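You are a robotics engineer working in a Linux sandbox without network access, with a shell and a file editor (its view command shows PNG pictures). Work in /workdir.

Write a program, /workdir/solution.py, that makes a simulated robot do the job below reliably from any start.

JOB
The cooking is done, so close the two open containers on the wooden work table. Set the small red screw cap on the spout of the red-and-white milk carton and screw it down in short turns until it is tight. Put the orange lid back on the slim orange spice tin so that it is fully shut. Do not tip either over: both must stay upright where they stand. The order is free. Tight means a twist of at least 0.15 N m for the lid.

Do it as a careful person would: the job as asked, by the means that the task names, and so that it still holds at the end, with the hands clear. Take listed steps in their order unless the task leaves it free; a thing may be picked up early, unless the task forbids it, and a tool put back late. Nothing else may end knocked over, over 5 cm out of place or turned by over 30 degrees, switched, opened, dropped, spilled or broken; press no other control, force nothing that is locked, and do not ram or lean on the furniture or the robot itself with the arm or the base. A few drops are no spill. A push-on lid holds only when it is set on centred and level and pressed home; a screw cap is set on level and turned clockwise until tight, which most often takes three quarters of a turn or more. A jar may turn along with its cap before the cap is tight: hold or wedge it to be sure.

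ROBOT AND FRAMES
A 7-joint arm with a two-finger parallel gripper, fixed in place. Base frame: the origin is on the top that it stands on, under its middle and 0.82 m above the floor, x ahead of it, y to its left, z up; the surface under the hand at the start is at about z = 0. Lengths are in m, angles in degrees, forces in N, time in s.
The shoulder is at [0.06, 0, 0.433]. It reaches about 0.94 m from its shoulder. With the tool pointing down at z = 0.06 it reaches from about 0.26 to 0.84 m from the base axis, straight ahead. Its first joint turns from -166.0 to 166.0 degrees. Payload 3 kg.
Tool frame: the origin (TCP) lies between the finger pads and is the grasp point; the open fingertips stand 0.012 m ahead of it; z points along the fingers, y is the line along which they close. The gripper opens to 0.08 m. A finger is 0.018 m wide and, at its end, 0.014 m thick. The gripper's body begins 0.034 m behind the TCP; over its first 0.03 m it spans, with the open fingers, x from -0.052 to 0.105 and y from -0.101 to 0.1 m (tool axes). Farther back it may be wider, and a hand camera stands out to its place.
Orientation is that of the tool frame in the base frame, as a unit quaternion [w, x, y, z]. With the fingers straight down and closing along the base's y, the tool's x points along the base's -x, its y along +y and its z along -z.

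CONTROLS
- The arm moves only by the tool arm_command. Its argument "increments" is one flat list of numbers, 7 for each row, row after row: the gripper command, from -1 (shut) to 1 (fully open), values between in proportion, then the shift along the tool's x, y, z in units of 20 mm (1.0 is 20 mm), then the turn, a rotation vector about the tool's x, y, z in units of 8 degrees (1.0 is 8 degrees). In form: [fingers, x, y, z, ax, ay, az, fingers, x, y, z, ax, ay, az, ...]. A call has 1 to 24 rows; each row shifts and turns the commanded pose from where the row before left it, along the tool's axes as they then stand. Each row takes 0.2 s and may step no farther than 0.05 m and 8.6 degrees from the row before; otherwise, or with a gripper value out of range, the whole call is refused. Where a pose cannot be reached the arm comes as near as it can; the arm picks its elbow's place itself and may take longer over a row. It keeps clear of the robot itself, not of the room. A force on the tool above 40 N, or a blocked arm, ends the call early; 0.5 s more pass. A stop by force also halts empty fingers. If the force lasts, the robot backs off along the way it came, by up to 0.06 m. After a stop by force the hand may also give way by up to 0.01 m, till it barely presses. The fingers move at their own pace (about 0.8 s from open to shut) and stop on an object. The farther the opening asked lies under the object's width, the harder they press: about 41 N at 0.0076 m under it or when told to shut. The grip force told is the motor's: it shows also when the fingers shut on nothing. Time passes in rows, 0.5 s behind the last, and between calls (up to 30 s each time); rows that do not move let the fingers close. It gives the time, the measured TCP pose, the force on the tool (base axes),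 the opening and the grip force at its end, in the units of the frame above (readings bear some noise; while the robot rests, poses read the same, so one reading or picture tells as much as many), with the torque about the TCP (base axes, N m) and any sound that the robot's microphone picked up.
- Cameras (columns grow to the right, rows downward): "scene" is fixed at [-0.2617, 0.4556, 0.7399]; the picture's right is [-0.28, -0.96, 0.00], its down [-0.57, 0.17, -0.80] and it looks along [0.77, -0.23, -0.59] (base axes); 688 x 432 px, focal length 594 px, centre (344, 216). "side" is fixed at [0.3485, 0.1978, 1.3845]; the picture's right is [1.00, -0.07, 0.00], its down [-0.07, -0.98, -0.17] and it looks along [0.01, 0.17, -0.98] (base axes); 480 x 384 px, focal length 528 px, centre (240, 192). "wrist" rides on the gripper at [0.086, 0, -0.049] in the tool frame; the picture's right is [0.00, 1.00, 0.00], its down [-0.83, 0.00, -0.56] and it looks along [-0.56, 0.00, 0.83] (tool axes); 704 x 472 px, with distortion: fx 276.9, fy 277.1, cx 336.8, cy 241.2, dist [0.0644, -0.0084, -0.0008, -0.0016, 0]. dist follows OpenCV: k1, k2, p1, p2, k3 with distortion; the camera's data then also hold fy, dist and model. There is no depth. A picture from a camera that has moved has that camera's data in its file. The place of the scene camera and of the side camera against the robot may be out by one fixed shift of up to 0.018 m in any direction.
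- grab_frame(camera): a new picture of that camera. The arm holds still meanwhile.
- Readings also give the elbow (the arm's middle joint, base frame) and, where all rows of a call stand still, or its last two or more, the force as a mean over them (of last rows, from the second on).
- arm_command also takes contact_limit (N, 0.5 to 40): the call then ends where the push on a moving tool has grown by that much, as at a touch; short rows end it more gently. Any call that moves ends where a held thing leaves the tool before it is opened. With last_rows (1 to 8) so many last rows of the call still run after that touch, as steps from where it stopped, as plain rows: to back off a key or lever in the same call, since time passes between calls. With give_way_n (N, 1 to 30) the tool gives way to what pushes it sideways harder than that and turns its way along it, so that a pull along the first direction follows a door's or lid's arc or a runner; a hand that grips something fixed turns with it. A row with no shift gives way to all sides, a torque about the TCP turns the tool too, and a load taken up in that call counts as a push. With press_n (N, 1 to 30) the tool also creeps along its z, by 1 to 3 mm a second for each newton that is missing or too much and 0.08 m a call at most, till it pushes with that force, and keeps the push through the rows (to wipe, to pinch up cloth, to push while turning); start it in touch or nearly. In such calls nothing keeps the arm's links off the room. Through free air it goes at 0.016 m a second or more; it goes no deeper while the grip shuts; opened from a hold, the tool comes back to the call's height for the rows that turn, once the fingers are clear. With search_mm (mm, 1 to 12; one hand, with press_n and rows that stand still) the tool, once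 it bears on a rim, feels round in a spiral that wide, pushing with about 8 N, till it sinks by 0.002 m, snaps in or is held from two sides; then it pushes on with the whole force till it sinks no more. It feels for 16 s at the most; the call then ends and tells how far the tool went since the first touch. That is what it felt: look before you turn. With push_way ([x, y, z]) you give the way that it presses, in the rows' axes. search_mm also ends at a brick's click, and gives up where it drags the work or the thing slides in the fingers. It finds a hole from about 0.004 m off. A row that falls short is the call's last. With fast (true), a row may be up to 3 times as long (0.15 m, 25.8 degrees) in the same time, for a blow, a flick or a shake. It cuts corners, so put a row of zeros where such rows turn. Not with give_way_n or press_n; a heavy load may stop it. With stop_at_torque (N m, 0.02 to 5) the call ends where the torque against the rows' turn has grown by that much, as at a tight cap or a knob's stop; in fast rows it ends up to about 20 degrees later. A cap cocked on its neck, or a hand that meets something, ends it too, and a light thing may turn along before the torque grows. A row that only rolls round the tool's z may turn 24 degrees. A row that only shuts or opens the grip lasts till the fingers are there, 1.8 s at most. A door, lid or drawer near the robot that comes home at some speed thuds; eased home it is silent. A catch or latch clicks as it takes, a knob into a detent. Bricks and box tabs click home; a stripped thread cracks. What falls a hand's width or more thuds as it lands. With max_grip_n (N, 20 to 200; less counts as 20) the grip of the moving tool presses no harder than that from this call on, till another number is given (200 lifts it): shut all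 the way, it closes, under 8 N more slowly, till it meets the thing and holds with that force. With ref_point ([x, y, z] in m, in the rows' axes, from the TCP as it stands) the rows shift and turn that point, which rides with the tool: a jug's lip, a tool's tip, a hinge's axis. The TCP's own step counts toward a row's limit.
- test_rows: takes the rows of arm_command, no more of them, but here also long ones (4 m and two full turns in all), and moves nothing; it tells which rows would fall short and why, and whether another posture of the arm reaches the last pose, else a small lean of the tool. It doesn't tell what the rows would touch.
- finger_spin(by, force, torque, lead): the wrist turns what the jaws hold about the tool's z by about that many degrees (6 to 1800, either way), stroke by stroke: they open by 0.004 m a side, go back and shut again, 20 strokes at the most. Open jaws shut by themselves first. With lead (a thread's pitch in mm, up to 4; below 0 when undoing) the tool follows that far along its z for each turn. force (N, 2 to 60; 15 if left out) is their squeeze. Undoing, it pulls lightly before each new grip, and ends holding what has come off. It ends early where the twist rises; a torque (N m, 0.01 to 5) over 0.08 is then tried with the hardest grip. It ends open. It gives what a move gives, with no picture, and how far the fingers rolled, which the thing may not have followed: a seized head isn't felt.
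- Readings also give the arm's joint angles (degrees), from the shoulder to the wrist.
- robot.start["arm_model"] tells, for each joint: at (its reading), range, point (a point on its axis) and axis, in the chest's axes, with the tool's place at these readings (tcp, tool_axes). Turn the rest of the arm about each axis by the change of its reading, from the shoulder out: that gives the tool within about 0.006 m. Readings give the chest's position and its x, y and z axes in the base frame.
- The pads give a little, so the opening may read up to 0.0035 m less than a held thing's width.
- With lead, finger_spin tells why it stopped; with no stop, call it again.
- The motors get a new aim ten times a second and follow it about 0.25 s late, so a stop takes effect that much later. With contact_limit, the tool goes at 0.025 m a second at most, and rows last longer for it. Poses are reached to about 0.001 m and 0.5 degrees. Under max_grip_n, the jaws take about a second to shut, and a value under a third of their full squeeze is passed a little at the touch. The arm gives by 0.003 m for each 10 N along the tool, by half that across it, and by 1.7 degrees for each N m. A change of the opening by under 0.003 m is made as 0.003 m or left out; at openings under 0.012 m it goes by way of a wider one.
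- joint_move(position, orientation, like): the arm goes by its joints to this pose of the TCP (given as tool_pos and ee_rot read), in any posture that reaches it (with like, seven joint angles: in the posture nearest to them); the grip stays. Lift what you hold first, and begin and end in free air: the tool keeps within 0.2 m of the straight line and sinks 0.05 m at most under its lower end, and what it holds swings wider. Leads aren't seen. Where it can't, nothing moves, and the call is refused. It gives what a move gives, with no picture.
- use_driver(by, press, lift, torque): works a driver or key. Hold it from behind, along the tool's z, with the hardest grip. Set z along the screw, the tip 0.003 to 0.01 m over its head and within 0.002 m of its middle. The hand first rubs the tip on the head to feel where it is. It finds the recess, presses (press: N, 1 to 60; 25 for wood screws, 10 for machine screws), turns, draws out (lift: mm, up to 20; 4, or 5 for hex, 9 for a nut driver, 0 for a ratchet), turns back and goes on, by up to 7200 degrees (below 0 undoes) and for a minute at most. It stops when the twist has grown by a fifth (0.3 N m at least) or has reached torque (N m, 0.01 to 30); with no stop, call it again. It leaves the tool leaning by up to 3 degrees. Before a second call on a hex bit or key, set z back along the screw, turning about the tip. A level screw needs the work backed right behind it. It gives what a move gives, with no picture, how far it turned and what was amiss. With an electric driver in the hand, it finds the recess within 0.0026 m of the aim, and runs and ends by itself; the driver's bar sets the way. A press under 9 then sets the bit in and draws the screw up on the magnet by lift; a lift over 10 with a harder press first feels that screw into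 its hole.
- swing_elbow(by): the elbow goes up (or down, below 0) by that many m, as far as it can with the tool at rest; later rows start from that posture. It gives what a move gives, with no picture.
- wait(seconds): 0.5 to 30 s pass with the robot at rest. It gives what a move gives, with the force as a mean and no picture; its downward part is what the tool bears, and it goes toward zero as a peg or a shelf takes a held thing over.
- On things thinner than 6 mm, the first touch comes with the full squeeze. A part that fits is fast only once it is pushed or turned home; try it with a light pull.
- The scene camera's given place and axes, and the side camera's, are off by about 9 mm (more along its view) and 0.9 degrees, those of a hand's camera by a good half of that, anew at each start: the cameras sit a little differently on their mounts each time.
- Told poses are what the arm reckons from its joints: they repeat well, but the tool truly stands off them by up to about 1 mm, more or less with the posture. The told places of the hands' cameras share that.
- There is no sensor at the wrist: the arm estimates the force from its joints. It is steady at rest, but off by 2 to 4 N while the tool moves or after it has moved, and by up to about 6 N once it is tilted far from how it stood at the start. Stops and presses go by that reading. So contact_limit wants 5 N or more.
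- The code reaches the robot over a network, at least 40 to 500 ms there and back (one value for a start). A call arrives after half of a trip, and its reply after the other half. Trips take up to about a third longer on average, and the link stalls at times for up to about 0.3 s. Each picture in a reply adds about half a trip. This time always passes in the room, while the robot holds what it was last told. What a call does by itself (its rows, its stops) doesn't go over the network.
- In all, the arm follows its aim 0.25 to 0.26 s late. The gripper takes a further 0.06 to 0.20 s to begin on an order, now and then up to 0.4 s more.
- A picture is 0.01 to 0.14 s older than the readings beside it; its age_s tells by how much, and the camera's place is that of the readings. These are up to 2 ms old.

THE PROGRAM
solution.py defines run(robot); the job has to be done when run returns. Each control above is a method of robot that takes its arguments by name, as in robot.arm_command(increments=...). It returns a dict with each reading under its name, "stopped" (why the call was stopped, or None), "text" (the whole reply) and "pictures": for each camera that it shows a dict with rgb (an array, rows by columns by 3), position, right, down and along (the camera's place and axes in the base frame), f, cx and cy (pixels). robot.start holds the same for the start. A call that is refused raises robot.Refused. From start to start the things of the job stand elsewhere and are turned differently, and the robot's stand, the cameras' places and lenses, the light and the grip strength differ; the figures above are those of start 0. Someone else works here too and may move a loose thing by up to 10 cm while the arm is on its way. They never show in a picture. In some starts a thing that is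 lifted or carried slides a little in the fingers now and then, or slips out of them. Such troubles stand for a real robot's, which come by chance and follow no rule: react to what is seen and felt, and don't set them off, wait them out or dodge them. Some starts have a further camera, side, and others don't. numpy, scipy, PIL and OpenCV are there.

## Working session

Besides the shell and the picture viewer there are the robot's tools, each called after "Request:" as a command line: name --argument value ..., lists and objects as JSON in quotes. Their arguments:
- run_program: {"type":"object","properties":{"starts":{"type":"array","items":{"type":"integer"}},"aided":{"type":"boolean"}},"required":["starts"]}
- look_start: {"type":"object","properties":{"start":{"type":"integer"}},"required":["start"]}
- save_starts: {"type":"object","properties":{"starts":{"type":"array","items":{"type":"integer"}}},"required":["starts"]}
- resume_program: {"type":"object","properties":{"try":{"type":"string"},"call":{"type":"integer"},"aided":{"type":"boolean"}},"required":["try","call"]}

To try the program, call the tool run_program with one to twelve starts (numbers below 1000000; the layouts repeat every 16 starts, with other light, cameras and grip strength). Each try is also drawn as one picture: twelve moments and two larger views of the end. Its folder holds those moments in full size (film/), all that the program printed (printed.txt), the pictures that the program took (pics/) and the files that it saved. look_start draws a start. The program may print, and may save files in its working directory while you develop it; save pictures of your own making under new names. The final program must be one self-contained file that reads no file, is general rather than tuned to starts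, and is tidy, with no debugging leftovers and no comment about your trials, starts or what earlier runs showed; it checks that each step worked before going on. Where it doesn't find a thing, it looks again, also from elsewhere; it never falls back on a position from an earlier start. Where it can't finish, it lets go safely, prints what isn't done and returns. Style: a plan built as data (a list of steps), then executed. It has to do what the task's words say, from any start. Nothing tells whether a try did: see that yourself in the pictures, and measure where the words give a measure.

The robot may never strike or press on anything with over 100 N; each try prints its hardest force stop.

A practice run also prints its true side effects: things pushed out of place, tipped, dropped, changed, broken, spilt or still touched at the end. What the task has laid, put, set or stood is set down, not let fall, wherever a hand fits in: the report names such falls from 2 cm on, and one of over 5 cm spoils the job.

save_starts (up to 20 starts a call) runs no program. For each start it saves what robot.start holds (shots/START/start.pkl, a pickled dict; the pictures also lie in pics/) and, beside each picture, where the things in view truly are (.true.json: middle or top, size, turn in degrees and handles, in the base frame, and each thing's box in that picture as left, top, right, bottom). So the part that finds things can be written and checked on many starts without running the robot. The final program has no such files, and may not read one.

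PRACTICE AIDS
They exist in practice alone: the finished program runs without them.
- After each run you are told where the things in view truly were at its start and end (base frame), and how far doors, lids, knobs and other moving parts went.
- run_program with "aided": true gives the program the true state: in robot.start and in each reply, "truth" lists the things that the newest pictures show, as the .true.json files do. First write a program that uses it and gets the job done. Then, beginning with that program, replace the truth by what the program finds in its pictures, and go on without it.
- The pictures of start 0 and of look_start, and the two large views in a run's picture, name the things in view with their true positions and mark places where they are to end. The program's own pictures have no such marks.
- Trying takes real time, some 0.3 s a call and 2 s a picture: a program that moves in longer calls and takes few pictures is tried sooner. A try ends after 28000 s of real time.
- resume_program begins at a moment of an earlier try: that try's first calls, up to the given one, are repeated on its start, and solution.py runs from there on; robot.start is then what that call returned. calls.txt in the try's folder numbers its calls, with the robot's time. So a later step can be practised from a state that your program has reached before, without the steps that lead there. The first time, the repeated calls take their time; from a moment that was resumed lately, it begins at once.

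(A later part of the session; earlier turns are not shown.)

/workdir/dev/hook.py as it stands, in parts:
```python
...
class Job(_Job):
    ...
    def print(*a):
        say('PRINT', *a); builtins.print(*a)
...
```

```bash
cd /workdir && cat > dev/t_rel.py <<'E'
import glob,re,sys,numpy as np
for d in sorted(glob.glob('/workdir/runs/%s*'%sys.argv[1])):
    T=open(d+'/dbg.txt').read()
    if 'STEP screw' not in T: continue
    S=T[T.rindex('STEP set the cap'):]; S=S[S.index('STEP screw'):]; S=re.split(r'STEP (check|experiment)',S)[0]
    out=[];r0=None;tot=0;prev=None
    for st in re.split(r' grip ',S)[1:]:
        for x in re.findall(r'heading .* rel (\S+)',st):
            x=float(x)
            if prev is not None: tot+=(prev-x+180)%360-180
            prev=x
        tz=[float(x) for x in re.findall(r'heading .*\] \S+ (\S+) ',st)]
        out.append('%d%s(%.2f)'%(tot,'*' if 'along 3' in st else '',max(tz) if tz else 0))
    print(d.split('/')[-1],'grip',re.search(r' grip \S+ (\S+)',S).group(1),' '.join(out))
E
python dev/t_rel.py 041
```

```text
041_start24 grip 30.3 99(-161.00) 199(-161.00) 270(179.00) 270*(175.00) 270*(178.00) 270*(179.00)
041_start36 grip 26.1 60(-81.00) 116(-80.00) 176(-79.00) 236(-79.00) 270(-80.00) 270(-81.00) 270*(-82.00) 270(-82.00) 270*(-82.00) 270(-81.00) 270*(-81.00)
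041_start38 grip 36.8 59(-6.00) 119(-6.00) 181(-7.00) 239(-7.00) 270(-7.00) 270*(-6.00) 271*(-6.00) 270*(-6.00)
041_start45 grip 26.7 100(-85.00) 202(-86.00) 262*(-85.00) 264*(-84.00) 269*(-85.00)
041_start50 grip 27.9 99(-120.00) 198(-120.00) 270(-120.00) 270*(-119.00) 270*(-120.00) 270*(-120.00)
041_start57 grip 31.0 99(86.00) 200(86.00) 269(85.00) 269*(85.00) 269*(85.00) 269*(86.00)
041_start58 grip 34.7 98(6.00) 201(7.00) 258*(7.00) 270*(4.00) 270*(4.00)
041_start59 grip 39.5 101(-102.00) 202(-103.00) 263*(-102.00) 268*(-101.00) 269*(-103.00)
041_start61 grip 21.9 100(-85.00) 201(-86.00) 270(-85.00) 270*(-85.00) 270*(-85.00) 270*(-85.00)
041_start62 grip 25.8 102(48.00) 204(48.00) 269(49.00) 268*(49.00) 268*(48.00) 268*(49.00)
```

```bash
cd /workdir && ls && cat build.sh && cat src/60_job.py
```

```text
build.sh
dev
info.py
mont.py
pics
runs
shots
solution.py
src
src_v2
src_v3
src_v4
src_v5
src_v6
src_v7
start0
tile.py
v
#!/bin/bash
# build.sh dev | final
cd /workdir
if [ "$1" = final ]; then cat src/*.py | grep -v '#D$' > solution.py; else cat src/*.py dev/hook.py $2 > solution.py; fi
python -c "import ast;ast.parse(open('solution.py').read())" && wc -l solution.py


# ---------------------------------------------------------------- the job

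class Stage(IntEnum):
    """How far a part has come."""
    UNKNOWN = 0
    CAMERA_READY = 1
    LOOSE = 2
    UPRIGHT = 3
    IN_THE_OPEN = 4
    HELD = 5
    SET_ON = 6
    SQUARE = 7
    HOME = 8
    CHECKED = 9


@dataclass(frozen=True)
class Closure:
    """How a part goes on its container."""
    container: str
    set_on: float       # height of the part's underside when it is set on
    home: float         # and when it is closed
    tilt: float         # at which it hooks over the rim
    play: float         # how far off centre it may sit
    edge_shows: bool    # whether its lower edge stands out against the container
    hides_rim: float    # the height on the part at which its colour hides the container's bare rim
    agreement: float    # the least share of its outline that fits a picture when it sits squarely


CLOSURES = {"cap": Closure("carton", 0.1935, 0.191, 10.0, 0.00002, True, 0.004, 0.6),
            "lid": Closure("tin", 0.097, 0.096, 0.0, 0.0006, False, 0.011, 0.3)}
LEANS = (0.0, 8.0, -8.0, 14.0, -14.0, 20.0, -20.0, 25.0, -25.0, 27.0, 30.0, -35.0, -45.0)
TIPS = ((33.0, -57.0), (30.0, -40.0))       # the hand's leans before and after each tip that turns a part over
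STROKES = (100.0, 80.0, 60.0)       # the hand's turn with one grip on the cap, as its reach allows
LONG_STEP, SHORT_STEP = 20.0, 7.0   # and from one look to the next
CAP_PRESS = 23.0                    # under it the table holds the carton with about 0.2 N m
LID_PRESS = 20.0
NUDGES = 0.0018 * np.array([[0, 0, 0], [1, 0, 0], [-1, 0, 0], [0, 1, 0], [0, -1, 0]])
HOOK = ((0.0025, 0.006, 1), (0.0025, 0.0, 1), (-0.0012, -0.0005, 1), (-0.0003, -0.002, 0))
# the part's way over the rim: its shift toward its low side, its height over the rim and its share of the tilt


def fingertip_depth(lean):
    """How far the fingers' lowest edge lies under the grasp point."""
    return 0.012 * np.cos(np.radians(lean)) + 0.009 * np.sin(np.radians(abs(lean)))


def grasp(kind, lean, lift=0.0015):
    """A hold: the part's foot in the tool's axes, and the lean at which the part is level.

    The fingers point at the part's middle and end `lift` above its underside.
    """
    middle = SHAPES[kind].height / 2
    above = lift + fingertip_depth(lean) - middle
    return np.r_[above / np.cos(np.radians(lean)) * UP - middle * tool_axes(0.0, lean)[2], lean]


def centred(hold):
    """A hold as it is once the fingers have shut."""
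    return hold * [1, 0, 1, 1]


def pose_for(hold, foot, yaw, tilt=0.0):
    """The pose at which a part in this hold has its foot at a place, and is level but for the tilt."""
    return np.r_[foot - tool_axes(yaw, hold[3] + tilt) @ hold[:3], yaw, hold[3] + tilt]


def swing(middle, yaw, leans, reach, count=13):
    """Poses from one lean to another, in which the fingers point at a place that lies `reach` ahead of them."""
    return [np.r_[middle - reach * tool_axes(yaw, lean)[:, 2], yaw, lean] for lean in np.linspace(*leans, count)]


def wide_for(kind, off_centre=0.0):
    """The opening with which the fingers pass by a part."""
    return min(2 * (SHAPES[kind].radius + abs(off_centre)) + 0.018, 0.08)


def rise_in_fingers(view, kind, hold, cant=0.0):
    """How far above this hold the part between the fingers shows, if canted so far; gives that and the agreement."""
    place, axes = view.tool()
    level = axes @ tool_axes(0.0, hold[3]).T
    canted = level @ turn("x", cant)
    foot = place + axes @ hold[:3] + (level - canted) @ UP * SHAPES[kind].height / 2
    return measure_height(view, kind, foot, canted, (0.003, 0.0, -0.003, -0.006), 0.0002)


class Job:
    def __init__(self, robot):
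        self.arm, self.table = Arm(robot), Table()
        views = [View(picture) for picture in robot.start["pictures"].values()]
        self.hints = {kind: likely_places(views, kind) for kind in SHAPES}
        self.stage = dict.fromkeys(CLOSURES, Stage.UNKNOWN)
        self.calibrated = False
        self.overhead = {}          # the latest pictures from above each thing
        self.hold = None            # of the part in the fingers
        self.taken_from = None      # its foot and the yaw when it was picked up

    # ------------------------------------------------------------ finding

    def note(self, view):
        """Update the places of the open containers and loose parts that a picture shows; gives their kinds."""
        kinds = [closure.container for part, closure in CLOSURES.items() if self.stage[part] < Stage.SET_ON]
        kinds += [part for part in CLOSURES if self.stage[part] < Stage.HELD]
        return [kind for kind in kinds if self.recognise(view, kind)]

    def recognise(self, view, kind):
        for score, guess in spot(view, kind):
            if score < 0.4 or (kind in CLOSURES and self.table.gap_along(guess, view.camera()[0]) == 0):
                say("   (weak", kind, round(score, 2), err(kind, guess), ")") if near_truth(kind, guess) else None #D
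                continue
            foot, _, agreement = measure(view, kind, guess, 0.0001 if self.calibrated else 0.005)
            say("   recognise", kind, round(score, 2), foot, round(agreement, 2), err(kind, foot)) #D
            expected = kind in self.table.feet and apart(foot, self.table.feet[kind]) < 0.015
            if agreement + score / 2 > (0.75 if expected else 0.9):
                if self.table.update(kind, foot, view.camera()[0]) and kind == "carton":
                    self.table.heading = self.table.first_heading = carton_heading(view, foot)[0]
                return True
        return False

    def lose(self, kind, near):
        self.table.feet.pop(kind, None)
        self.hints[kind].insert(0, near)

    def find(self, kind):
        """Where a thing stands. Looks from high up: toward each hint of it, then from bearings to either side."""
        hints = self.hints[kind][:3] or [self.arm.pose]
        outlooks = [(azimuth(place), np.clip(np.hypot(*place[:2]), 0.38, 0.48)) for place in hints]
        outlooks += [(np.clip(outlooks[0][0] + by, -30, 90), 0.40) for by in (25, 50, -25, -50)]
        for bearing, radius in outlooks:
            pose = np.r_[turn("z", bearing) @ [radius, 0.0, 0.42], bearing, -10.0]
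            if kind not in self.table.feet and self.arm.joints_at(pose):
                say("  look for", kind, "from", pose) #D
                self.arm.travel(pose)
                self.note(self.arm.look())
        if kind not in self.table.feet:
            raise Trouble(f"the {kind} is nowhere to be seen")
        return self.table.feet[kind]

    def look_down_on(self, kind):
        """Three pictures side by side from above a thing, at the handiest yaw from which nothing hides it."""
        foot, steps = self.table.feet[kind], ((0.02, 0.02, 0), (0.02, -0.02, 0), (-0.02, -0.02, 0))

        def cost(yaw):
            camera = foot + 0.30 * UP + tool_axes(yaw, -10.0) @ (CAMERA_PLACE + [0.03, 0, 0])
            hidden = kind in CLOSURES and self.table.gap_along(foot, camera) < 0.015
            return 1000 * hidden + abs(yaw - self.arm.pose[3]) + 2 * max(0, abs(yaw - azimuth(foot) - 20) - 70)

        for yaw in sorted(yaws_at(foot, step=5.0), key=cost):
            places = [foot + 0.30 * UP + turn("z", yaw) @ step for step in steps]
            poses = self.arm.within_reach(*[np.r_[place, yaw, -10.0] for place in places])
            if poses:
                self.arm.travel(poses[0])
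                views = [self.arm.look()]
                for pose in poses[1:]:
                    self.arm.go(pose)
                    views.append(self.arm.look())
                return views
        raise Trouble(f"the {kind} is out of reach")

    def survey(self, kind):
        """Find a thing and map what stands around it."""
        for _ in range(4):
            foot = self.find(kind)
            views = self.look_down_on(kind)
            if not any(kind in self.note(view) for view in views[::-1]):
                self.lose(kind, foot)
            elif apart(foot, self.table.feet[kind]) < 0.025:
                self.overhead[kind] = views
                self.table.map_clutter(kind, relief(views))
                return self.table.feet[kind]
        raise Trouble(f"the {kind} does not show from above where it seemed to be")

    def survey_container(self, kind):
        self.survey(CLOSURES[kind].container)

    def hover_over(self, pose):
        """Travel to above a pose, and see that nothing has been moved since the way down to it was planned."""
        planned = dict(self.table.feet)
        self.arm.travel(at_height(pose, TRAVEL))
        for kind in self.note(self.arm.look()):
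            if kind in planned and apart(planned[kind], self.table.feet[kind]) > 0.015:
                self.table.clutter.pop(kind, None)
                raise Trouble(f"the {kind} has been moved")

    def measure_close(self, view, kind):
        """Measure a thing that should be right under the hand."""
        foot, agreement = measure_around(view, SHAPES[kind].circles, SHAPES[kind].colour, self.table.feet[kind])
        say("   close", kind, foot, round(agreement, 2), err(kind, foot), "tool", self.arm.seen) #D
        if agreement < 0.25 or apart(foot, self.table.feet[kind]) > (0.006 if kind in CLOSURES else 0.015):
            self.table.clutter.pop(kind, None)
            raise Trouble(f"the {kind} is no longer where it was")
        self.table.update(kind, foot, view.camera()[0])
        return foot

    def calibrate_camera(self, _):
        """Look at the carton's spout from all round and from several heights, to learn how the hand's camera sits."""
        if self.calibrated:
            return
        arm, foot, seen = self.arm, self.find("carton"), []
        arm.opening = 0.08
        for yaw, height in ((5.0, 0.33), (-60.0, 0.235), (30.0, 0.27), (120.0, 0.225), (75.0, 0.30)):
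            for pose in arm.within_reach(np.r_[foot[:2], height, azimuth(foot) + yaw, 0.0]) or ():
                arm.go(pose) if seen else arm.travel(pose)
                view = arm.look()
                guesses = [foot] + [guess for _, guess in spot(view, "carton", foot, 0.025, 1)]
                _, edges, agreement = max((measure(view, "carton", guess, 0.005) for guess in guesses),
                                          key=lambda fit: fit[2])
                say("   spout", _, agreement) #D
                if agreement > 0.5:
                    seen.append(edges)
            if not seen:
                break
        if len(seen) >= 4:
            mount, (foot,) = calibrate(arm.mount, [(foot, seen)])
            misfits = [np.median(np.abs(edges.misfit(foot, mount=mount))) for edges in seen]
            say("   calibrated", mount[:3] * 1000, np.degrees(mount[3:]), np.array(misfits), foot, err("carton", foot)) #D
            if max(misfits) < 1.2:
                arm.mount, self.table.feet["carton"], self.calibrated = mount, foot * [1, 1, 0], True
                return
        self.lose("carton", foot)
        raise Trouble("the looks at the spout do not agree")

    # ------------------------------------------------------------ choosing

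    def room_for_hand(self, way, opening, besides):
        return self.table.room(np.vstack([hand_points(pose, opening) for pose in way]), besides=besides)

    def room_for_arm(self, way):
        """The room of wrist and forearm along a way; none where it is out of reach."""
        stops = self.arm.joints_at(*way)
        return min(self.table.room(*self.arm.build.ball_places(joints)) for joints in stops) if stops else 0.0

    def has_room(self, way, kind):
        return self.room_for_hand(way, wide_for(kind), (kind,)) >= LEAST_ROOM and self.room_for_arm(way) >= LEAST_ROOM

    def best_yaw(self, way_at, yaws, opening, besides):
        """The yaw at which a way (a list of poses) leaves most room for hand and arm; gives (room, yaw)."""
        handiest = np.mean(yaws) - 20
        choices = [(self.room_for_hand(way_at(yaw), opening, besides), 1e-5 * abs(yaw - handiest), yaw) for yaw in yaws]
        best_room, best_cost, best_yaw = 0.0, 0.0, handiest
        for room, cost, yaw in sorted(choices, key=lambda choice: choice[1] - choice[0]):
            if room - cost > best_room - best_cost:
                room = min(room, self.room_for_arm(way_at(yaw)))
            if room - cost > best_room - best_cost:
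                best_room, best_cost, best_yaw = room, cost, yaw
        return best_room, best_yaw

    def yaw_on_table(self, kind, hold, foot):
        return self.best_yaw(lambda yaw: [pose_for(hold, foot, yaw)], yaws_at(foot), wide_for(kind, hold[1]), (kind,))

    def yaw_at_container(self, kind, hold, sweep=0.0):
        """The best yaw with the part on its container, from which the hand can turn clockwise by `sweep`."""
        container = CLOSURES[kind].container
        seat = self.table.feet[container] + CLOSURES[kind].home * UP
        turns = np.arange(0, sweep + 1, 20)
        return self.best_yaw(lambda yaw: [pose_for(centred(hold), seat, yaw - by) for by in turns],
                             yaws_at(seat, sweep, 10.0 if sweep else 5.0), wide_for(kind), (kind, container))

    def yaw_for_carrying(self, kind, hold):
        """The best yaw for picking a part up; the room given is that both there and at its container."""
        room, yaw = self.yaw_on_table(kind, hold, self.table.feet[kind])
        return (min(room, self.yaw_at_container(kind, hold)[0]) if room >= LEAST_ROOM else room), yaw

    def yaw_for_turning_over(self, kind, foot):
        middle = foot + SHAPES[kind].radius * UP
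        return self.best_yaw(lambda yaw: swing(middle, yaw, TIPS[0], 0.008, 5), yaws_at(foot, step=10.0),
                             wide_for(kind), (kind,))

    def best_hold(self, kind, yaw_for):
        """The hold that is most upright and has most room by the measure of `yaw_for`; gives (merit, hold, yaw).

        In a tight place the hand may stand off centre: one finger then shoves the part to the middle.
        """
        slack, best = 0.036 - SHAPES[kind].radius, (0.0, None, None)
        for lean in LEANS:
            for off_centre in (0.0, slack, -slack):
                hold = grasp(kind, lean) + [0, off_centre, 0, 0]
                worth = (1 - 0.012 * abs(lean)) * (0.7 if off_centre else 1.0) / AMPLE_ROOM
                room, yaw = yaw_for(hold) if worth * AMPLE_ROOM > best[0] else (0.0, None)
                say("   lean", lean, round(off_centre, 3), "room", round(room, 4), "yaw", round(yaw)) if room > 0 else None #D
< truncated lines 307-459 >
...t[kind]
        self.arm.go(at_height(self.arm.pose, TRAVEL), 0.02)
        self.follow_hold(self.arm.look(), kind)

    def follow_hold(self, view, kind):
        """See that the part is still square in the fingers, and how far it has slid down in them."""
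        if not self.holds(kind):
            raise Trouble(f"the {kind} has slipped out")
        rise, agreement = rise_in_fingers(view, kind, self.hold)
        say("   in hand", round(rise * 1e3, 2), round(agreement, 2), true_hold(kind, view)) #D
        if any(rise_in_fingers(view, kind, self.hold, cant)[1] > max(agreement + 0.25, 0.65) for cant in (-11, 11)):
            raise Trouble(f"the {kind} sits askew in the fingers", Stage.LOOSE)
        if agreement > 0.45 and abs(rise) > 0.0015:
            self.hold = self.hold + np.r_[rise * tool_axes(0.0, self.hold[3])[2], 0.0]
            say("   SLID to", self.hold * [1e3, 1e3, 1e3, 1]) #D

    def hook_on(self, kind, rim, yaw):
        """Bring the part over a rim with one side low, draw that side up to the neck and level it."""
        ahead = tool_axes(yaw, 0.0)[:, 0]
        ways = [[pose_for(self.hold, rim + ahead * np.sign(tilt) * shift + height * UP, yaw, tilt * share)
                 for shift, height, share in HOOK] for tilt in (CLOSURES[kind].tilt, -CLOSURES[kind].tilt)]
        way = min(ways, key=lambda way: (not self.arm.joints_at(*way), abs(way[0][4])))
        self.arm.settle(way[0])
        for pose in way[1:]:
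            self.arm.go(pose, 0.001, 2.0)
        self.arm.look()

    def set_on(self, kind):
        arm, closure = self.arm, CLOSURES[kind]
        container, rim = closure.container, SHAPES[closure.container].height * UP
        foot = self.table.feet[container] if container in self.table.clutter else self.survey(container)
        room, yaw = self.yaw_at_container(kind, self.hold)
        say("  set on: room", room, "yaw", yaw) #D
        if room < LEAST_ROOM:
            raise Trouble(f"there is no room for the hand at the {container}", Stage.LOOSE)
        self.hover_over(pose_for(self.hold, foot, yaw))
        for nudge in NUDGES:
            arm.go(pose_for(self.hold, foot + rim + 0.040 * UP, yaw), 0.015)
            view = arm.look()
            self.follow_hold(view, kind)
            foot = self.measure_close(view, container)
            self.hook_on(kind, foot + rim + turn("z", yaw) @ nudge, yaw)
            view = arm.lower(self.held_foot()[2] - closure.set_on + 0.001)
            say("   lowered", self.held_foot() - foot, arm.reading["wrist_force"], seat_error(kind), arm.reading["joint angles"]) #D
            sunk = self.holds(kind) and self.held_foot()[2] < closure.set_on + 0.003
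            if sunk and (kind == "lid" or self.height_on_container(view, kind) < closure.set_on + 0.0025):
                return
            arm.go(raised(arm.pose, 0.012), 0.004)
        raise Trouble(f"the {kind} does not go onto the {container}", Stage.LOOSE)

    def height_on_container(self, view, kind):
        """How high a part's underside is, taken to be centred on its container; inf if it does not show there."""
        closure = CLOSURES[kind]
        if kind == "cap":
            self.follow_flange(view)
        foot = self.table.feet[closure.container]
        guesses = (SHAPES[closure.container].height, closure.set_on, closure.home)
        height, agreement = measure_height(view, kind, foot, np.eye(3), guesses, closure.play, closure.edge_shows)
        core = view.project(foot + ring(24, 0.72 * SHAPES[kind].radius, height + closure.hides_rim))
        coloured = sample(colour_maps(view)[SHAPES[kind].colour], core[None]).mean()
        say("      underside", round(height, 4), round(agreement, 2), round(coloured, 2), seat_error(kind)) #D
        return height if agreement > closure.agreement and coloured > 0.25 else np.inf

    def shows_below(self, kind, height):
        """Whether a part shows on its container below a height: from where the hand is, or else from higher up."""
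        for _ in range(3):
            if self.height_on_container(self.arm.look(), kind) < height:
                return True
            self.arm.go(raised(self.arm.pose, 0.015), 0.006)
        return False

    def trace_slipped(self, kind):
        """After a slip: a part is first sought on its container if it was over it, else on the table."""
        place = self.arm.pose[:3]
        self.let_go(kind)
        self.lose(kind, place)
        over = apart(place, self.table.feet.get(CLOSURES[kind].container, UP)) < 0.02
        self.stage[kind] = Stage.SET_ON if over else Stage.LOOSE

    # ------------------------------------------------------------ closing

    def follow_flange(self, view):
        """Measure the carton by the flange under its cap; where that fits badly, it may have been drawn aside."""
        known = self.table.feet["carton"]
        fits = [measure_around(view, (FLANGE,), "pale", known)]
        if fits[0][1] < 0.55:
            fits += [measure_around(view, (FLANGE,), "pale", known + shift) for shift in ring(6, 0.009)]
        good = [fit for fit in fits if fit[1] > (0.3 if apart(fit[0], known) < 0.005 else 0.55)]
        self.table.feet["carton"] = max(good, key=lambda fit: fit[1], default=(known,))[0]
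        say("      flange", self.table.feet["carton"], round(max(good, key=lambda fit: fit[1], default=(0, 0))[1], 2), err("carton", self.table.feet["carton"])) #D

    def follow_carton(self, view):
        """Follow the carton by its top, and by the held cap or its flange; gives its turn since the last look."""
        table = self.table
        if self.hold is None:
            self.follow_flange(view)
        else:
            table.feet["carton"] = self.held_foot() * [1, 1, 0]
        guesses = [table.heading + by for by in (0, -4, -8, -14, -20, 5)] + [None]
        heading, agreement = max((carton_heading(view, table.feet["carton"], near) for near in guesses),
                                 key=lambda fit: fit[1])
        say("      heading", round(heading, 1), round(agreement, 2), "tool", self.arm.seen, round(self.arm.push(), 1), self.arm.reading["torque"][2], seat_error("cap")) #D
        if agreement < 0.25:
            raise Trouble("the carton's top is not where it was")
        change = wrap(heading - table.heading, 90.0)
        table.heading += change
        return change

    def regrip(self, kind, hold, yaw, way_is_clear=False):
        """Grip a part that is on its container, and give whether it was seen to sit squarely there.

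        The hand comes by way of the travel height, unless the turn to the yaw is clear.
        """
        arm, closure = self.arm, CLOSURES[kind]

        def seat():
            return pose_for(hold, self.table.feet[closure.container] + closure.home * UP, yaw)

        arm.opening = wide_for(kind)
        arm.go(raised(arm.pose, 0.017), 0.006)
        (arm.go if way_is_clear else arm.travel)(raised(seat(), 0.017))
        square = self.shows_below(kind, closure.set_on + 0.0025)
        if not square:
            arm.opening = wide_for(kind, 0.012)
            arm.go(seat(), 0.004, contact_limit=TOUCH + 2)
        arm.settle(seat())
        self.take(kind)
        self.hold = hold
        return square

    def set_square(self, kind):
        """A part that has left the fingers on its container may lie askew: pinch it to the middle from two sides.

        It is not lifted, as it may be jammed on the rim.
        """
        if self.hold is not None:
            return
        (hold, *yaws), sides_square = self.choose_regrip(kind, (80.0, 60.0, 40.0, 0.0)), 0
        for pinch in range(8):
            square = self.regrip(kind, hold, yaws[pinch % 2], way_is_clear=pinch > 0)
            sides_square = sides_square + 1 if square else 0
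            self.let_go(kind)
            say("   pinched", square, seat_error(kind)) #D
            if sides_square == 2:
                return
        raise Trouble(f"the {kind} stays askew")

    def twist(self, hold, yaws, short_steps):
        """Turn the gripped cap from one yaw to another, pressing the carton onto the table.

        Gives whether the stroke ended with the carton sliding round with the hand, which is then turned back.
        """
        arm, table, (yaw, last_yaw) = self.arm, self.table, yaws
        foot, lowest = table.feet["carton"], FLANGE[1] + 0.0015 + fingertip_depth(hold[3])
        step, along = SHORT_STEP if short_steps else LONG_STEP, 0
        self.follow_carton(arm.press(CAP_PRESS, pose_for(hold, foot, yaw)))
        while along < 3 and yaw - step > last_yaw - 1 and arm.seen[2] > lowest:
            yaw -= step
            followed = -self.follow_carton(arm.bear(CAP_PRESS, pose_for(hold, foot, yaw)))
            along = along + (arm.push() > CAP_PRESS - 3) if followed > 0.7 * step else 0
            say("    step", step, "followed", round(followed, 1), "along", along) #D
            step = SHORT_STEP if short_steps or followed > 0.15 * step else LONG_STEP
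        self.follow_carton(arm.press(1.0, pose_for(hold, foot, yaw)))
        back = min(table.first_heading - table.heading, yaws[0] + 10 - yaw)
        if back > 5:        # unloaded, the carton turns back with the cap
            arm.go(at_height(pose_for(hold, foot, yaw + back), arm.pose[2]), angle=5.0)
            table.heading += back
            self.follow_carton(arm.look())
        return along == 3

    def screw_down(self, kind):
        """Turn the cap in strokes. It is tight once the pressed carton has slid along in three of them.

        A carton that rocks slides early, so the later strokes begin anew from rest and go in short steps.
        """
        self.let_go(kind)
        (hold, *yaws), slides = self.choose_regrip(kind, STROKES), 0
        for stroke in range(16):
            if not self.regrip(kind, hold, yaws[0], way_is_clear=stroke > 0):
                raise Trouble("the cap sits askew", Stage.SET_ON)
            slides += self.twist(hold, yaws, short_steps=slides > 0)
            self.let_go(kind)
            if slides == 3:
                return
        raise Trouble("the cap does not get tight")

    def press_home(self, kind):
        """Press the lid down; where it does not snap, ease off and try a little to each side."""
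        arm = self.arm
        if self.hold is None:
            self.regrip(kind, *self.choose_regrip(kind, (0.0,))[:2])
        middle = arm.pose
        for nudge in NUDGES:
            pose = middle + np.r_[turn("z", middle[3]) @ nudge, 0.0, 0.0]
            arm.go(at_height(pose, arm.pose[2]), 0.002)
            arm.press(LID_PRESS, pose)
            say("    press", arm.seen, arm.push(), seat_error(kind)) #D
            arm.press(1.0, pose)
            if any("snap" in sound for sound in arm.sounds):
                self.let_go(kind)
                return
            if not self.holds(kind):
                raise Trouble("the lid has slipped out", Stage.SET_ON)
            arm.go(raised(arm.pose, 0.002))
        arm.go(at_height(middle, arm.pose[2]), 0.002)
        raise Trouble("the lid does not snap on", Stage.SET_ON)

    def check_closed(self, kind):
        self.arm.go(raised(self.arm.pose, 0.017), 0.006)
        if not self.shows_below(kind, CLOSURES[kind].home + 0.0013):
            raise Trouble(f"the {kind} stands too high", Stage.SET_ON)

    def withdraw(self, kind, back_to=None):
        """Take the hand up and away. A part that is being carried stays in it, unless the work goes back further."""
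        arm = self.arm
        arm.look()
        if self.stage[kind] == Stage.HELD and not self.holds(kind):
            self.trace_slipped(kind)
        elif back_to is not None:
            if self.stage[kind] == Stage.HELD:
                self.put_down(kind, *self.taken_from)
            self.stage[kind] = min(self.stage[kind], back_to)
        if self.stage[kind] != Stage.HELD and arm.opening == 0:
            self.let_go(kind)
        if arm.pose[2] < TRAVEL:
            arm.send(line(arm.pose, at_height(arm.pose, TRAVEL + 0.03), 0.02))


# ---------------------------------------------------------------- the plan

@dataclass(frozen=True)
class Step:
    part: str
    task: str
    action: Callable
    gives: Stage


PLAN = [
    Step("cap", "calibrate the hand's camera", Job.calibrate_camera, Stage.CAMERA_READY),
    Step("cap", "find the carton", Job.survey_container, Stage.LOOSE),
    Step("cap", "see that the cap lies right side up", Job.turn_upright, Stage.UPRIGHT),
    Step("cap", "bring the cap into the open", Job.bring_into_open, Stage.IN_THE_OPEN),
    Step("cap", "pick up the cap", Job.pick_up, Stage.HELD),
    Step("cap", "set the cap on the spout", Job.set_on, Stage.SET_ON),
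    Step("cap", "see that the cap sits squarely", Job.set_square, Stage.SQUARE),
    Step("cap", "screw the cap tight", Job.screw_down, Stage.HOME),
    Step("cap", "check the cap", Job.check_closed, Stage.CHECKED),
    Step("lid", "calibrate the hand's camera", Job.calibrate_camera, Stage.CAMERA_READY),
    Step("lid", "find the tin", Job.survey_container, Stage.LOOSE),
    Step("lid", "see that the lid lies right side up", Job.turn_upright, Stage.UPRIGHT),
    Step("lid", "bring the lid into the open", Job.bring_into_open, Stage.IN_THE_OPEN),
    Step("lid", "pick up the lid", Job.pick_up, Stage.HELD),
    Step("lid", "set the lid on the tin", Job.set_on, Stage.SET_ON),
    Step("lid", "see that the lid sits squarely", Job.set_square, Stage.SQUARE),
    Step("lid", "press the lid home", Job.press_home, Stage.HOME),
    Step("lid", "check the lid", Job.check_closed, Stage.CHECKED),
]
ATTEMPTS = 8


def work_on(job, part, troubles):
    """Do a part's remaining steps; after a trouble, gives the stage to go back to, or None to go on from there."""
    for step in PLAN:
        if step.part == part and job.stage[part] < step.gives:
            say("STEP", step.task, job.arm.reading["t"]) #D
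            try:
                step.action(job, part)
            except troubles as trouble:
                print(f"Could not {step.task}: {trouble}")
                return Stage.LOOSE if step.gives <= Stage.HELD else getattr(trouble, "back_to", None)
            job.stage[part] = step.gives
    return None


def clear_hand(job, part, back_to, troubles):
    for _ in range(3):
        try:
            job.withdraw(part, back_to)
            return
        except troubles as trouble:
            print(f"Could not take the hand away: {trouble}")


def run(robot):
    job, troubles = Job(robot), (Trouble, robot.Refused)
    for part in CLOSURES:
        for attempts_left in reversed(range(ATTEMPTS)):
            back_to = work_on(job, part, troubles)
            clear_hand(job, part, back_to if attempts_left else job.stage[part], troubles)
            if job.stage[part] == Stage.CHECKED:
                break
    undone = [step.task for step in PLAN if job.stage[step.part] < step.gives]
    print("Not done: " + "; ".join(undone) if undone else "Both containers are closed.")
```

```bash
cd /workdir && cp -r src src_v8 && sed -i 's/has slid along in three of them/has slid along in four of them/; s/if slides == 3:/if slides == 4:/; s/for stroke in range(16):/for stroke in range(18):/' src/60_job.py && ./build.sh final && awk 'length>120' solution.py | wc -l && grep -n "say(\|truth\|#D\|open(" solution.py; sed -n 1,330p solution.py
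```

```text
1446 solution.py
0
1150:    def bring_into_open(self, kind):
"""Close the milk carton with its screw cap and the spice tin with its push-on lid.

The parts are found by colour and size, then measured by fitting their outlines in
pictures of the hand's camera, whose mount is calibrated along the way. Grasps are
chosen for their room against the carton, the tin and a stereo map of the clutter.
Lengths are in m, angles in degrees, forces in N. A pose is (x, y, z, yaw, lean).
"""
from dataclasses import dataclass, field
from enum import IntEnum
from typing import Callable

import cv2
import numpy as np
from scipy.spatial import cKDTree
from scipy.spatial.transform import Rotation

UP = np.array([0.0, 0.0, 1.0])


@dataclass(frozen=True)
class Shape:
    """A part that is round about the vertical, or whose mouth is."""
    radius: float
    height: float
    circles: tuple      # (radius, height) of the circles that make up its outline
    colour: str


SHAPES = {
    "cap": Shape(0.0134, 0.0113, ((0.0129, 0.0), (0.0127, 0.0098), (0.0117, 0.0112)), "red"),
    "lid": Shape(0.0240, 0.014, ((0.0233, 0.0), (0.0233, 0.0128)), "orange"),
    "carton": Shape(0.0345, 0.198, ((0.0160, 0.188), (0.0107, 0.198)), "pale"),
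    "tin": Shape(0.020, 0.107, ((0.0187, 0.107),), "steel"),
}
CARTON_TOP = 0.185          # height of the carton's red top at its edges
FLANGE = SHAPES["carton"].circles[0]


class Trouble(Exception):
    """A step did not work; the text says why, and `back_to` the stage to take the work up from."""

    def __init__(self, text, back_to=None):
        super().__init__(text)
        self.back_to = back_to


def ramp(x, zero, one):
    return np.clip((x - zero) / (one - zero), 0.0, 1.0)


def turn(axis, degrees):
    return Rotation.from_euler(axis, degrees, degrees=True).as_matrix()


def ring(count, radius=1.0, z=0.0):
    angle = np.arange(count) * 2 * np.pi / count
    return np.c_[radius * np.cos(angle), radius * np.sin(angle), np.full(count, z)]


def unit(v):
    return v / np.maximum(np.linalg.norm(v, axis=-1, keepdims=True), 1e-12)


def apart(a, b):
    """The level distance between places."""
    return np.linalg.norm(np.asarray(a)[..., :2] - np.asarray(b)[..., :2], axis=-1)


def azimuth(place):
    return np.degrees(np.arctan2(place[1], place[0]))


def wrap(angle, period):
    return (angle + period / 2) % period - period / 2


# ---------------------------------------------------------------- pictures

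CAMERA_PLACE = np.array([0.086, 0.0, -0.049])       # the hand's camera in the tool frame
CAMERA_AXES = np.array([[0.0, 1.0, 0.0], [-0.8269, 0.0, -0.5623], [-0.5623, 0.0, 0.8269]])


class View:
    """A picture with its camera. `mount` is the camera's shift and turn off its told place."""

    def __init__(self, picture, mount=None):
        self.rgb = np.asarray(picture["rgb"])
        self.told_place = np.asarray(picture["position"], float)
        u, _, vt = np.linalg.svd([picture["right"], picture["down"], picture["along"]])
        self.told_axes = u @ vt
        self.focal = np.array([picture["f"], picture.get("fy", picture["f"])], float)
        self.centre = np.array([picture["cx"], picture["cy"]], float)
        self.dist = np.asarray(picture.get("dist", np.zeros(5)), float)
        self.matrix = np.array([[self.focal[0], 0, self.centre[0]], [0, self.focal[1], self.centre[1]], [0, 0, 1]])
        self.mount = np.zeros(6) if mount is None else mount

    def tool(self):
        """Place and axes of the tool, for a picture of the hand's camera."""
        axes = self.told_axes.T @ CAMERA_AXES
        return self.told_place - axes @ CAMERA_PLACE, axes

    def camera(self, mount=None):
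        mount = self.mount if mount is None else mount
        axes = Rotation.from_rotvec(mount[3:]).as_matrix() @ self.told_axes
        return self.told_place + self.told_axes.T @ mount[:3], axes

    def project(self, points, mount=None):
        place, axes = self.camera(mount)
        q = (points - place) @ axes.T
        depth = np.maximum(q[..., 2], 1e-3)
        x, y = np.clip(q[..., 0] / depth, -2, 2), np.clip(q[..., 1] / depth, -2, 2)
        k1, k2, p1, p2, k3 = self.dist
        rr = x * x + y * y
        radial = 1 + rr * (k1 + rr * (k2 + rr * k3))
        bent = np.stack([x * radial + 2 * p1 * x * y + p2 * (rr + 2 * x * x),
                         y * radial + 2 * p2 * x * y + p1 * (rr + 2 * y * y)], -1)
        return bent * self.focal + self.centre

    def rays(self, pixels):
        flat = cv2.undistortPoints(np.asarray(pixels, float).reshape(-1, 1, 2), self.matrix, self.dist)[:, 0]
        return np.c_[flat, np.ones(len(flat))] @ self.camera()[1]

    def on_level(self, pixels, z):
        """Where the pixels' rays meet the level z; far away for rays that do not go down."""
        place, rays = self.camera()[0], self.rays(pixels)
        return place + rays * ((z - place[2]) / np.minimum(rays[:, 2], -1e-3))[:, None]

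    def inside(self, pixels, margin=2):
        limit = np.array(self.rgb.shape[1::-1]) - 1 - margin
        return np.all((pixels >= margin) & (pixels <= limit), axis=-1)

    def smooth(self, sigma):
        return cv2.GaussianBlur(self.rgb.astype(np.float32), (0, 0), sigma)


def sample(image, pixels):
    """Values of an image at an (n, m, 2) array of pixel places."""
    pixels = pixels.astype(np.float32)
    return np.concatenate([cv2.remap(image, pixels[i:i + 30000], None, cv2.INTER_LINEAR)
                           for i in range(0, len(pixels), 30000)])


def colour_maps(view):
    """Each pixel's colour, by green and blue as parts of red, which stay the same in light and shade."""
    rgb = view.smooth(0.8)
    green, blue = ((rgb[..., channel] + 3) / (rgb[..., 0] + 3) for channel in (1, 2))
    pale = ramp(blue, 0.55, 0.70) * ramp(green, 0.65, 0.80)
    orange = ramp(green, 0.67, 0.59) * ramp(green - blue, 0.12, 0.20) * ramp(blue, 0.42, 0.32)
    return {"red": ramp(green, 0.50, 0.38) * ramp(green - blue, 0.24, 0.16),
            "orange": orange, "by orange": cv2.dilate(orange, np.ones((3, 3))),
            "wood": ramp(green, 0.62, 0.66) * ramp(blue, 0.70, 0.64),
            "pale": pale, "steel": np.maximum(pale, ramp(rgb[..., 0], 32.0, 20.0))}


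def table_top(view):
    """The largest stretch of wood in a picture of the hand's camera, leaving out the rows that show the fingers."""
    wood = (colour_maps(view)["wood"] > 0.5).astype(np.uint8)
    wood[int(0.7 * len(wood)):] = 0
    _, labels, stats, _ = cv2.connectedComponentsWithStats(cv2.morphologyEx(wood, cv2.MORPH_OPEN, np.ones((5, 5))))
    areas = np.r_[0, stats[1:, cv2.CC_STAT_AREA]]
    return ((labels == areas.argmax()) * wood).astype(np.float32)


def bare_places(views, around):
    """Places round a part, and well in reach, at which one of the pictures shows nothing but the table's wood."""
    distances = (0.03, 0.06, 0.09, 0.12, 0.16, 0.20, 0.25, 0.30, 0.35, 0.40, 0.46)
    places = around + np.vstack([ring(max(16, int(120 * distance)), distance) for distance in distances])
    patches = places[:, None] + np.r_[ring(6, 0.015), ring(12, 0.035)]
    told, bare = apart(patches, around) > 0.03, False
    for view in views:
        pixels = view.project(patches)
        wood = sample(table_top(view), pixels) * view.inside(pixels)
        bare = bare | (np.sum(wood * told, 1) > 0.85 * told.sum(1))
    return places[bare & (np.abs(apart(places, [0, 0]) - 0.54) < 0.20)]


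def likeness(view, maps, kind, feet):
    """How much the picture looks, from 0 to 1, as if such a thing stood at each of these feet."""
    shape = SHAPES[kind]
    sight = unit(feet + shape.height / 2 * UP - view.camera()[0])
    across = unit(np.cross(sight, UP))

    def share(colour, offsets):
        return sample(maps[colour], view.project(feet[:, None] + offsets)).mean(1)

    if kind == "carton":
        top = share("red", np.r_[ring(12, 0.024, CARTON_TOP), ring(12, 0.030, CARTON_TOP)])
        spout = ramp(share("pale", ring(12, 0.013, 0.190)), 0.0, 0.8)
        return top * spout * (1 - share("red", ring(16, 0.060, CARTON_TOP)))
    if kind == "tin":
        def strips(sides):
            return np.stack([shape.radius * (s * across + np.sqrt(max(0, 1 - s * s)) * np.cross(across, UP)) + z * UP
                             for s in sides for z in np.linspace(0.01, 0.08, 6)], 1)
        body = ramp(share("orange", strips((-0.75, -0.4, 0.0, 0.4, 0.75))), 0.0, 0.7)
        mouth = share("steel", np.r_[ring(8, 0.015, shape.height), ring(4, 0.006, shape.height)])
        return body * mouth * (1 - share("orange", strips((-1.45, 1.45))))
    steep = np.abs(sight[:, 2:])
    upward = np.cross(across, sight) * (shape.radius * steep + shape.height / 2 * np.sqrt(1 - steep ** 2))

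    def oval(disc):
        return (disc[None, :, :1] * (shape.radius * across)[:, None] + disc[None, :, 1:2] * upward[:, None]
                + shape.height / 2 * UP)
    body = share(shape.colour, oval(np.r_[ring(12, 0.8), ring(6, 0.45)]))
    if kind == "lid":       # of an overturned lid, only the rim shows
        rim = ramp(share("by orange", ring(24, shape.radius - 0.001, shape.height)), 0.4, 0.85)
        body = np.maximum(body, 0.9 * rim * share("wood", ring(8, 0.006, shape.height / 2)))
    return body * (1 - share(shape.colour, oval(ring(16, 1.35)))) ** 2


def spot(view, kind, near=None, within=0.15, count=3):
    """The likeliest places of a thing in reach, as (likeness, foot), best first."""
    shape, maps = SHAPES[kind], colour_maps(view)
    seeds = cv2.blur(maps[shape.colour], (5, 5)) > 0.25
    if kind in ("carton", "tin"):
        seeds &= cv2.dilate(maps["red" if kind == "carton" else "orange"], np.ones((61, 61))) > 0.8
    elif kind == "lid":
        seeds = cv2.morphologyEx(seeds.astype(np.uint8), cv2.MORPH_CLOSE, np.ones((61, 61)))
    rows, columns = np.nonzero(seeds[::2, ::2])
    if not len(rows):
        return []
    level = {"carton": 0.190, "tin": shape.height}.get(kind, shape.height / 2)
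    feet = view.on_level(2 * np.c_[columns, rows], level) * [1, 1, 0]
    feet = feet[(feet[:, 0] > 0.0) & (np.abs(apart(feet, [0.06, 0]) - 0.53) < 0.35)]
    if near is not None:
        feet = feet[apart(feet, near) < within]
    if not len(feet):
        return []
    scores, found = likeness(view, maps, kind, feet), []
    while len(found) < count and scores.max() > 0.15:
        best = scores.argmax()
        close = apart(feet, feet[best]) < 0.04
        found.append((float(scores[best]), feet[close & (scores > 0.95 * scores[best])].mean(0)))
        scores[close] = 0
    return found


def likely_places(views, kind):
    """Places where the pictures show such a thing, first those that several of them agree on."""
    found = [spot(view, kind) for view in views]

    def support(sighting):
        return sighting[0] + sum(max([score for score, foot in each if apart(foot, sighting[1]) < 0.06], default=0.0)
                                 for each in found)

    places = []
    for score, foot in sorted(sum(found, []), key=support, reverse=True):
        if score > 0.25 and all(apart(foot, place) > 0.08 for place in places):
            places.append(foot)
    return places[:3]


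# ---------------------------------------------------------------- measuring

WARMTH = np.array([1.0, -1.35, 0.0])    # above 0 for red and orange, 0 for wood and shadow, below 0 for white


@dataclass
class Edges:
    """Points of a part's outline (in its own axes), and where a picture shows them."""
    view: View
    points: np.ndarray
    pixels: np.ndarray
    normals: np.ndarray
    sought: int

    def misfit(self, foot, axes=np.eye(3), mount=None):
        """How far outside of the seen edge each point lies, in pixels."""
        shown = self.view.project(foot + self.points @ axes.T, mount)
        return np.sum((shown - self.pixels) * self.normals, 1)

    def agreement(self, foot, axes=np.eye(3), tolerance=0.8):
        """The share of the outline that was found within so many pixels, or within half a millimetre."""
        distances = np.linalg.norm(foot + self.points @ axes.T - self.view.told_place, axis=1)
        limits = np.maximum(tolerance, 0.0005 * self.view.focal[0] / distances)
        return np.sum(np.abs(self.misfit(foot, axes)) < limits) / self.sought


def outline(view, circles, foot, axes, lower_edge=False):
    """The points of the circles (or of the lowest alone) that lie on their common outline, with outward normals."""
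    points = np.vstack([ring(90, radius, z) for radius, z in circles])
    pixels = view.project(foot + points @ axes.T)
    tangents = view.project(foot + (points + 0.01 * np.cross(UP, points)) @ axes.T) - pixels
    normals = unit(tangents[:, ::-1] * [1, -1])
    hull = cv2.convexHull(pixels.astype(np.float32), returnPoints=False)[:, 0]
    normals *= np.sign(np.sum(normals * (pixels - pixels[hull].mean(0)), 1))[:, None]
    chosen = hull[points[hull, 2] == circles[0][1]] if lower_edge else hull
    return points[chosen], pixels[chosen], normals[chosen]


def trace(view, image, colour, points, pixels, normals, reach):
    """Seek, along each normal, the border of a patch of this colour (for steel: a bright line)."""
    steps = np.arange(-reach - 3.0, reach + 3.01, 0.25)
    profile = sample(image, pixels[:, None] + steps[None, :, None] * normals[:, None])

    def shifted(by):
        return profile[:, 12 + by:len(steps) - 12 + by]

    if colour == "steel":
        middle, sides = shifted(0)[..., 2], np.stack([shifted(-10)[..., 2], shifted(10)[..., 2]])
        strength = (middle - sides.mean(0)) * ramp(middle - sides.max(0), 0.0, 4.0) / 4
    else:
        strength = (shifted(-3) - shifted(3)) @ WARMTH * (-1 if colour == "pale" else 1)
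    best = np.clip(strength.argmax(1), 1, strength.shape[1] - 2)
    before, peak, after = (strength[np.arange(len(best)), best + k] for k in (-1, 0, 1))
    found = (peak > 2.5) & (peak >= np.maximum(before, after)) & view.inside(pixels, reach + 3)
    offset = steps[12 + best] + 0.125 * (after - before) / np.maximum(2 * peak - before - after, 1e-6)
    return Edges(view, points[found], (pixels + offset[:, None] * normals)[found], normals[found], len(points))


def adjust(misfit, start, expected, spread, tolerance, rounds=5):
    """Robust least squares on misfits in pixels, with each number held near what is expected."""
    numbers = np.array(start, float)
    for _ in range(rounds):
        now = misfit(numbers)
        slopes = np.stack([(misfit(numbers + 0.01 * step) - now) / 0.01 for step in np.diag(spread)], 1)
        weighted = slopes.T / (1 + (now / tolerance) ** 2)
        pull = weighted @ now + (numbers - expected) / spread
        numbers = numbers - spread * np.linalg.solve(weighted @ slopes + np.eye(len(numbers)), pull)
    return numbers


def fit_outline(view, circles, colour, placing, start, spread, reaches, lower_edge=False):
    """Adjust the numbers that `placing` turns into (foot, axes) till the outline fits the picture."""
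    image, numbers = view.smooth(0.7), np.array(start, float)
    for reach in reaches:
        edges = trace(view, image, colour, *outline(view, circles, *placing(numbers), lower_edge), reach)
        if len(edges.points) < 15:
            return numbers, edges, 0.0
        numbers = adjust(lambda v: edges.misfit(*placing(v)), numbers, start, np.array(spread), 0.3 * reach)
    return numbers, edges, edges.agreement(*placing(numbers))
```

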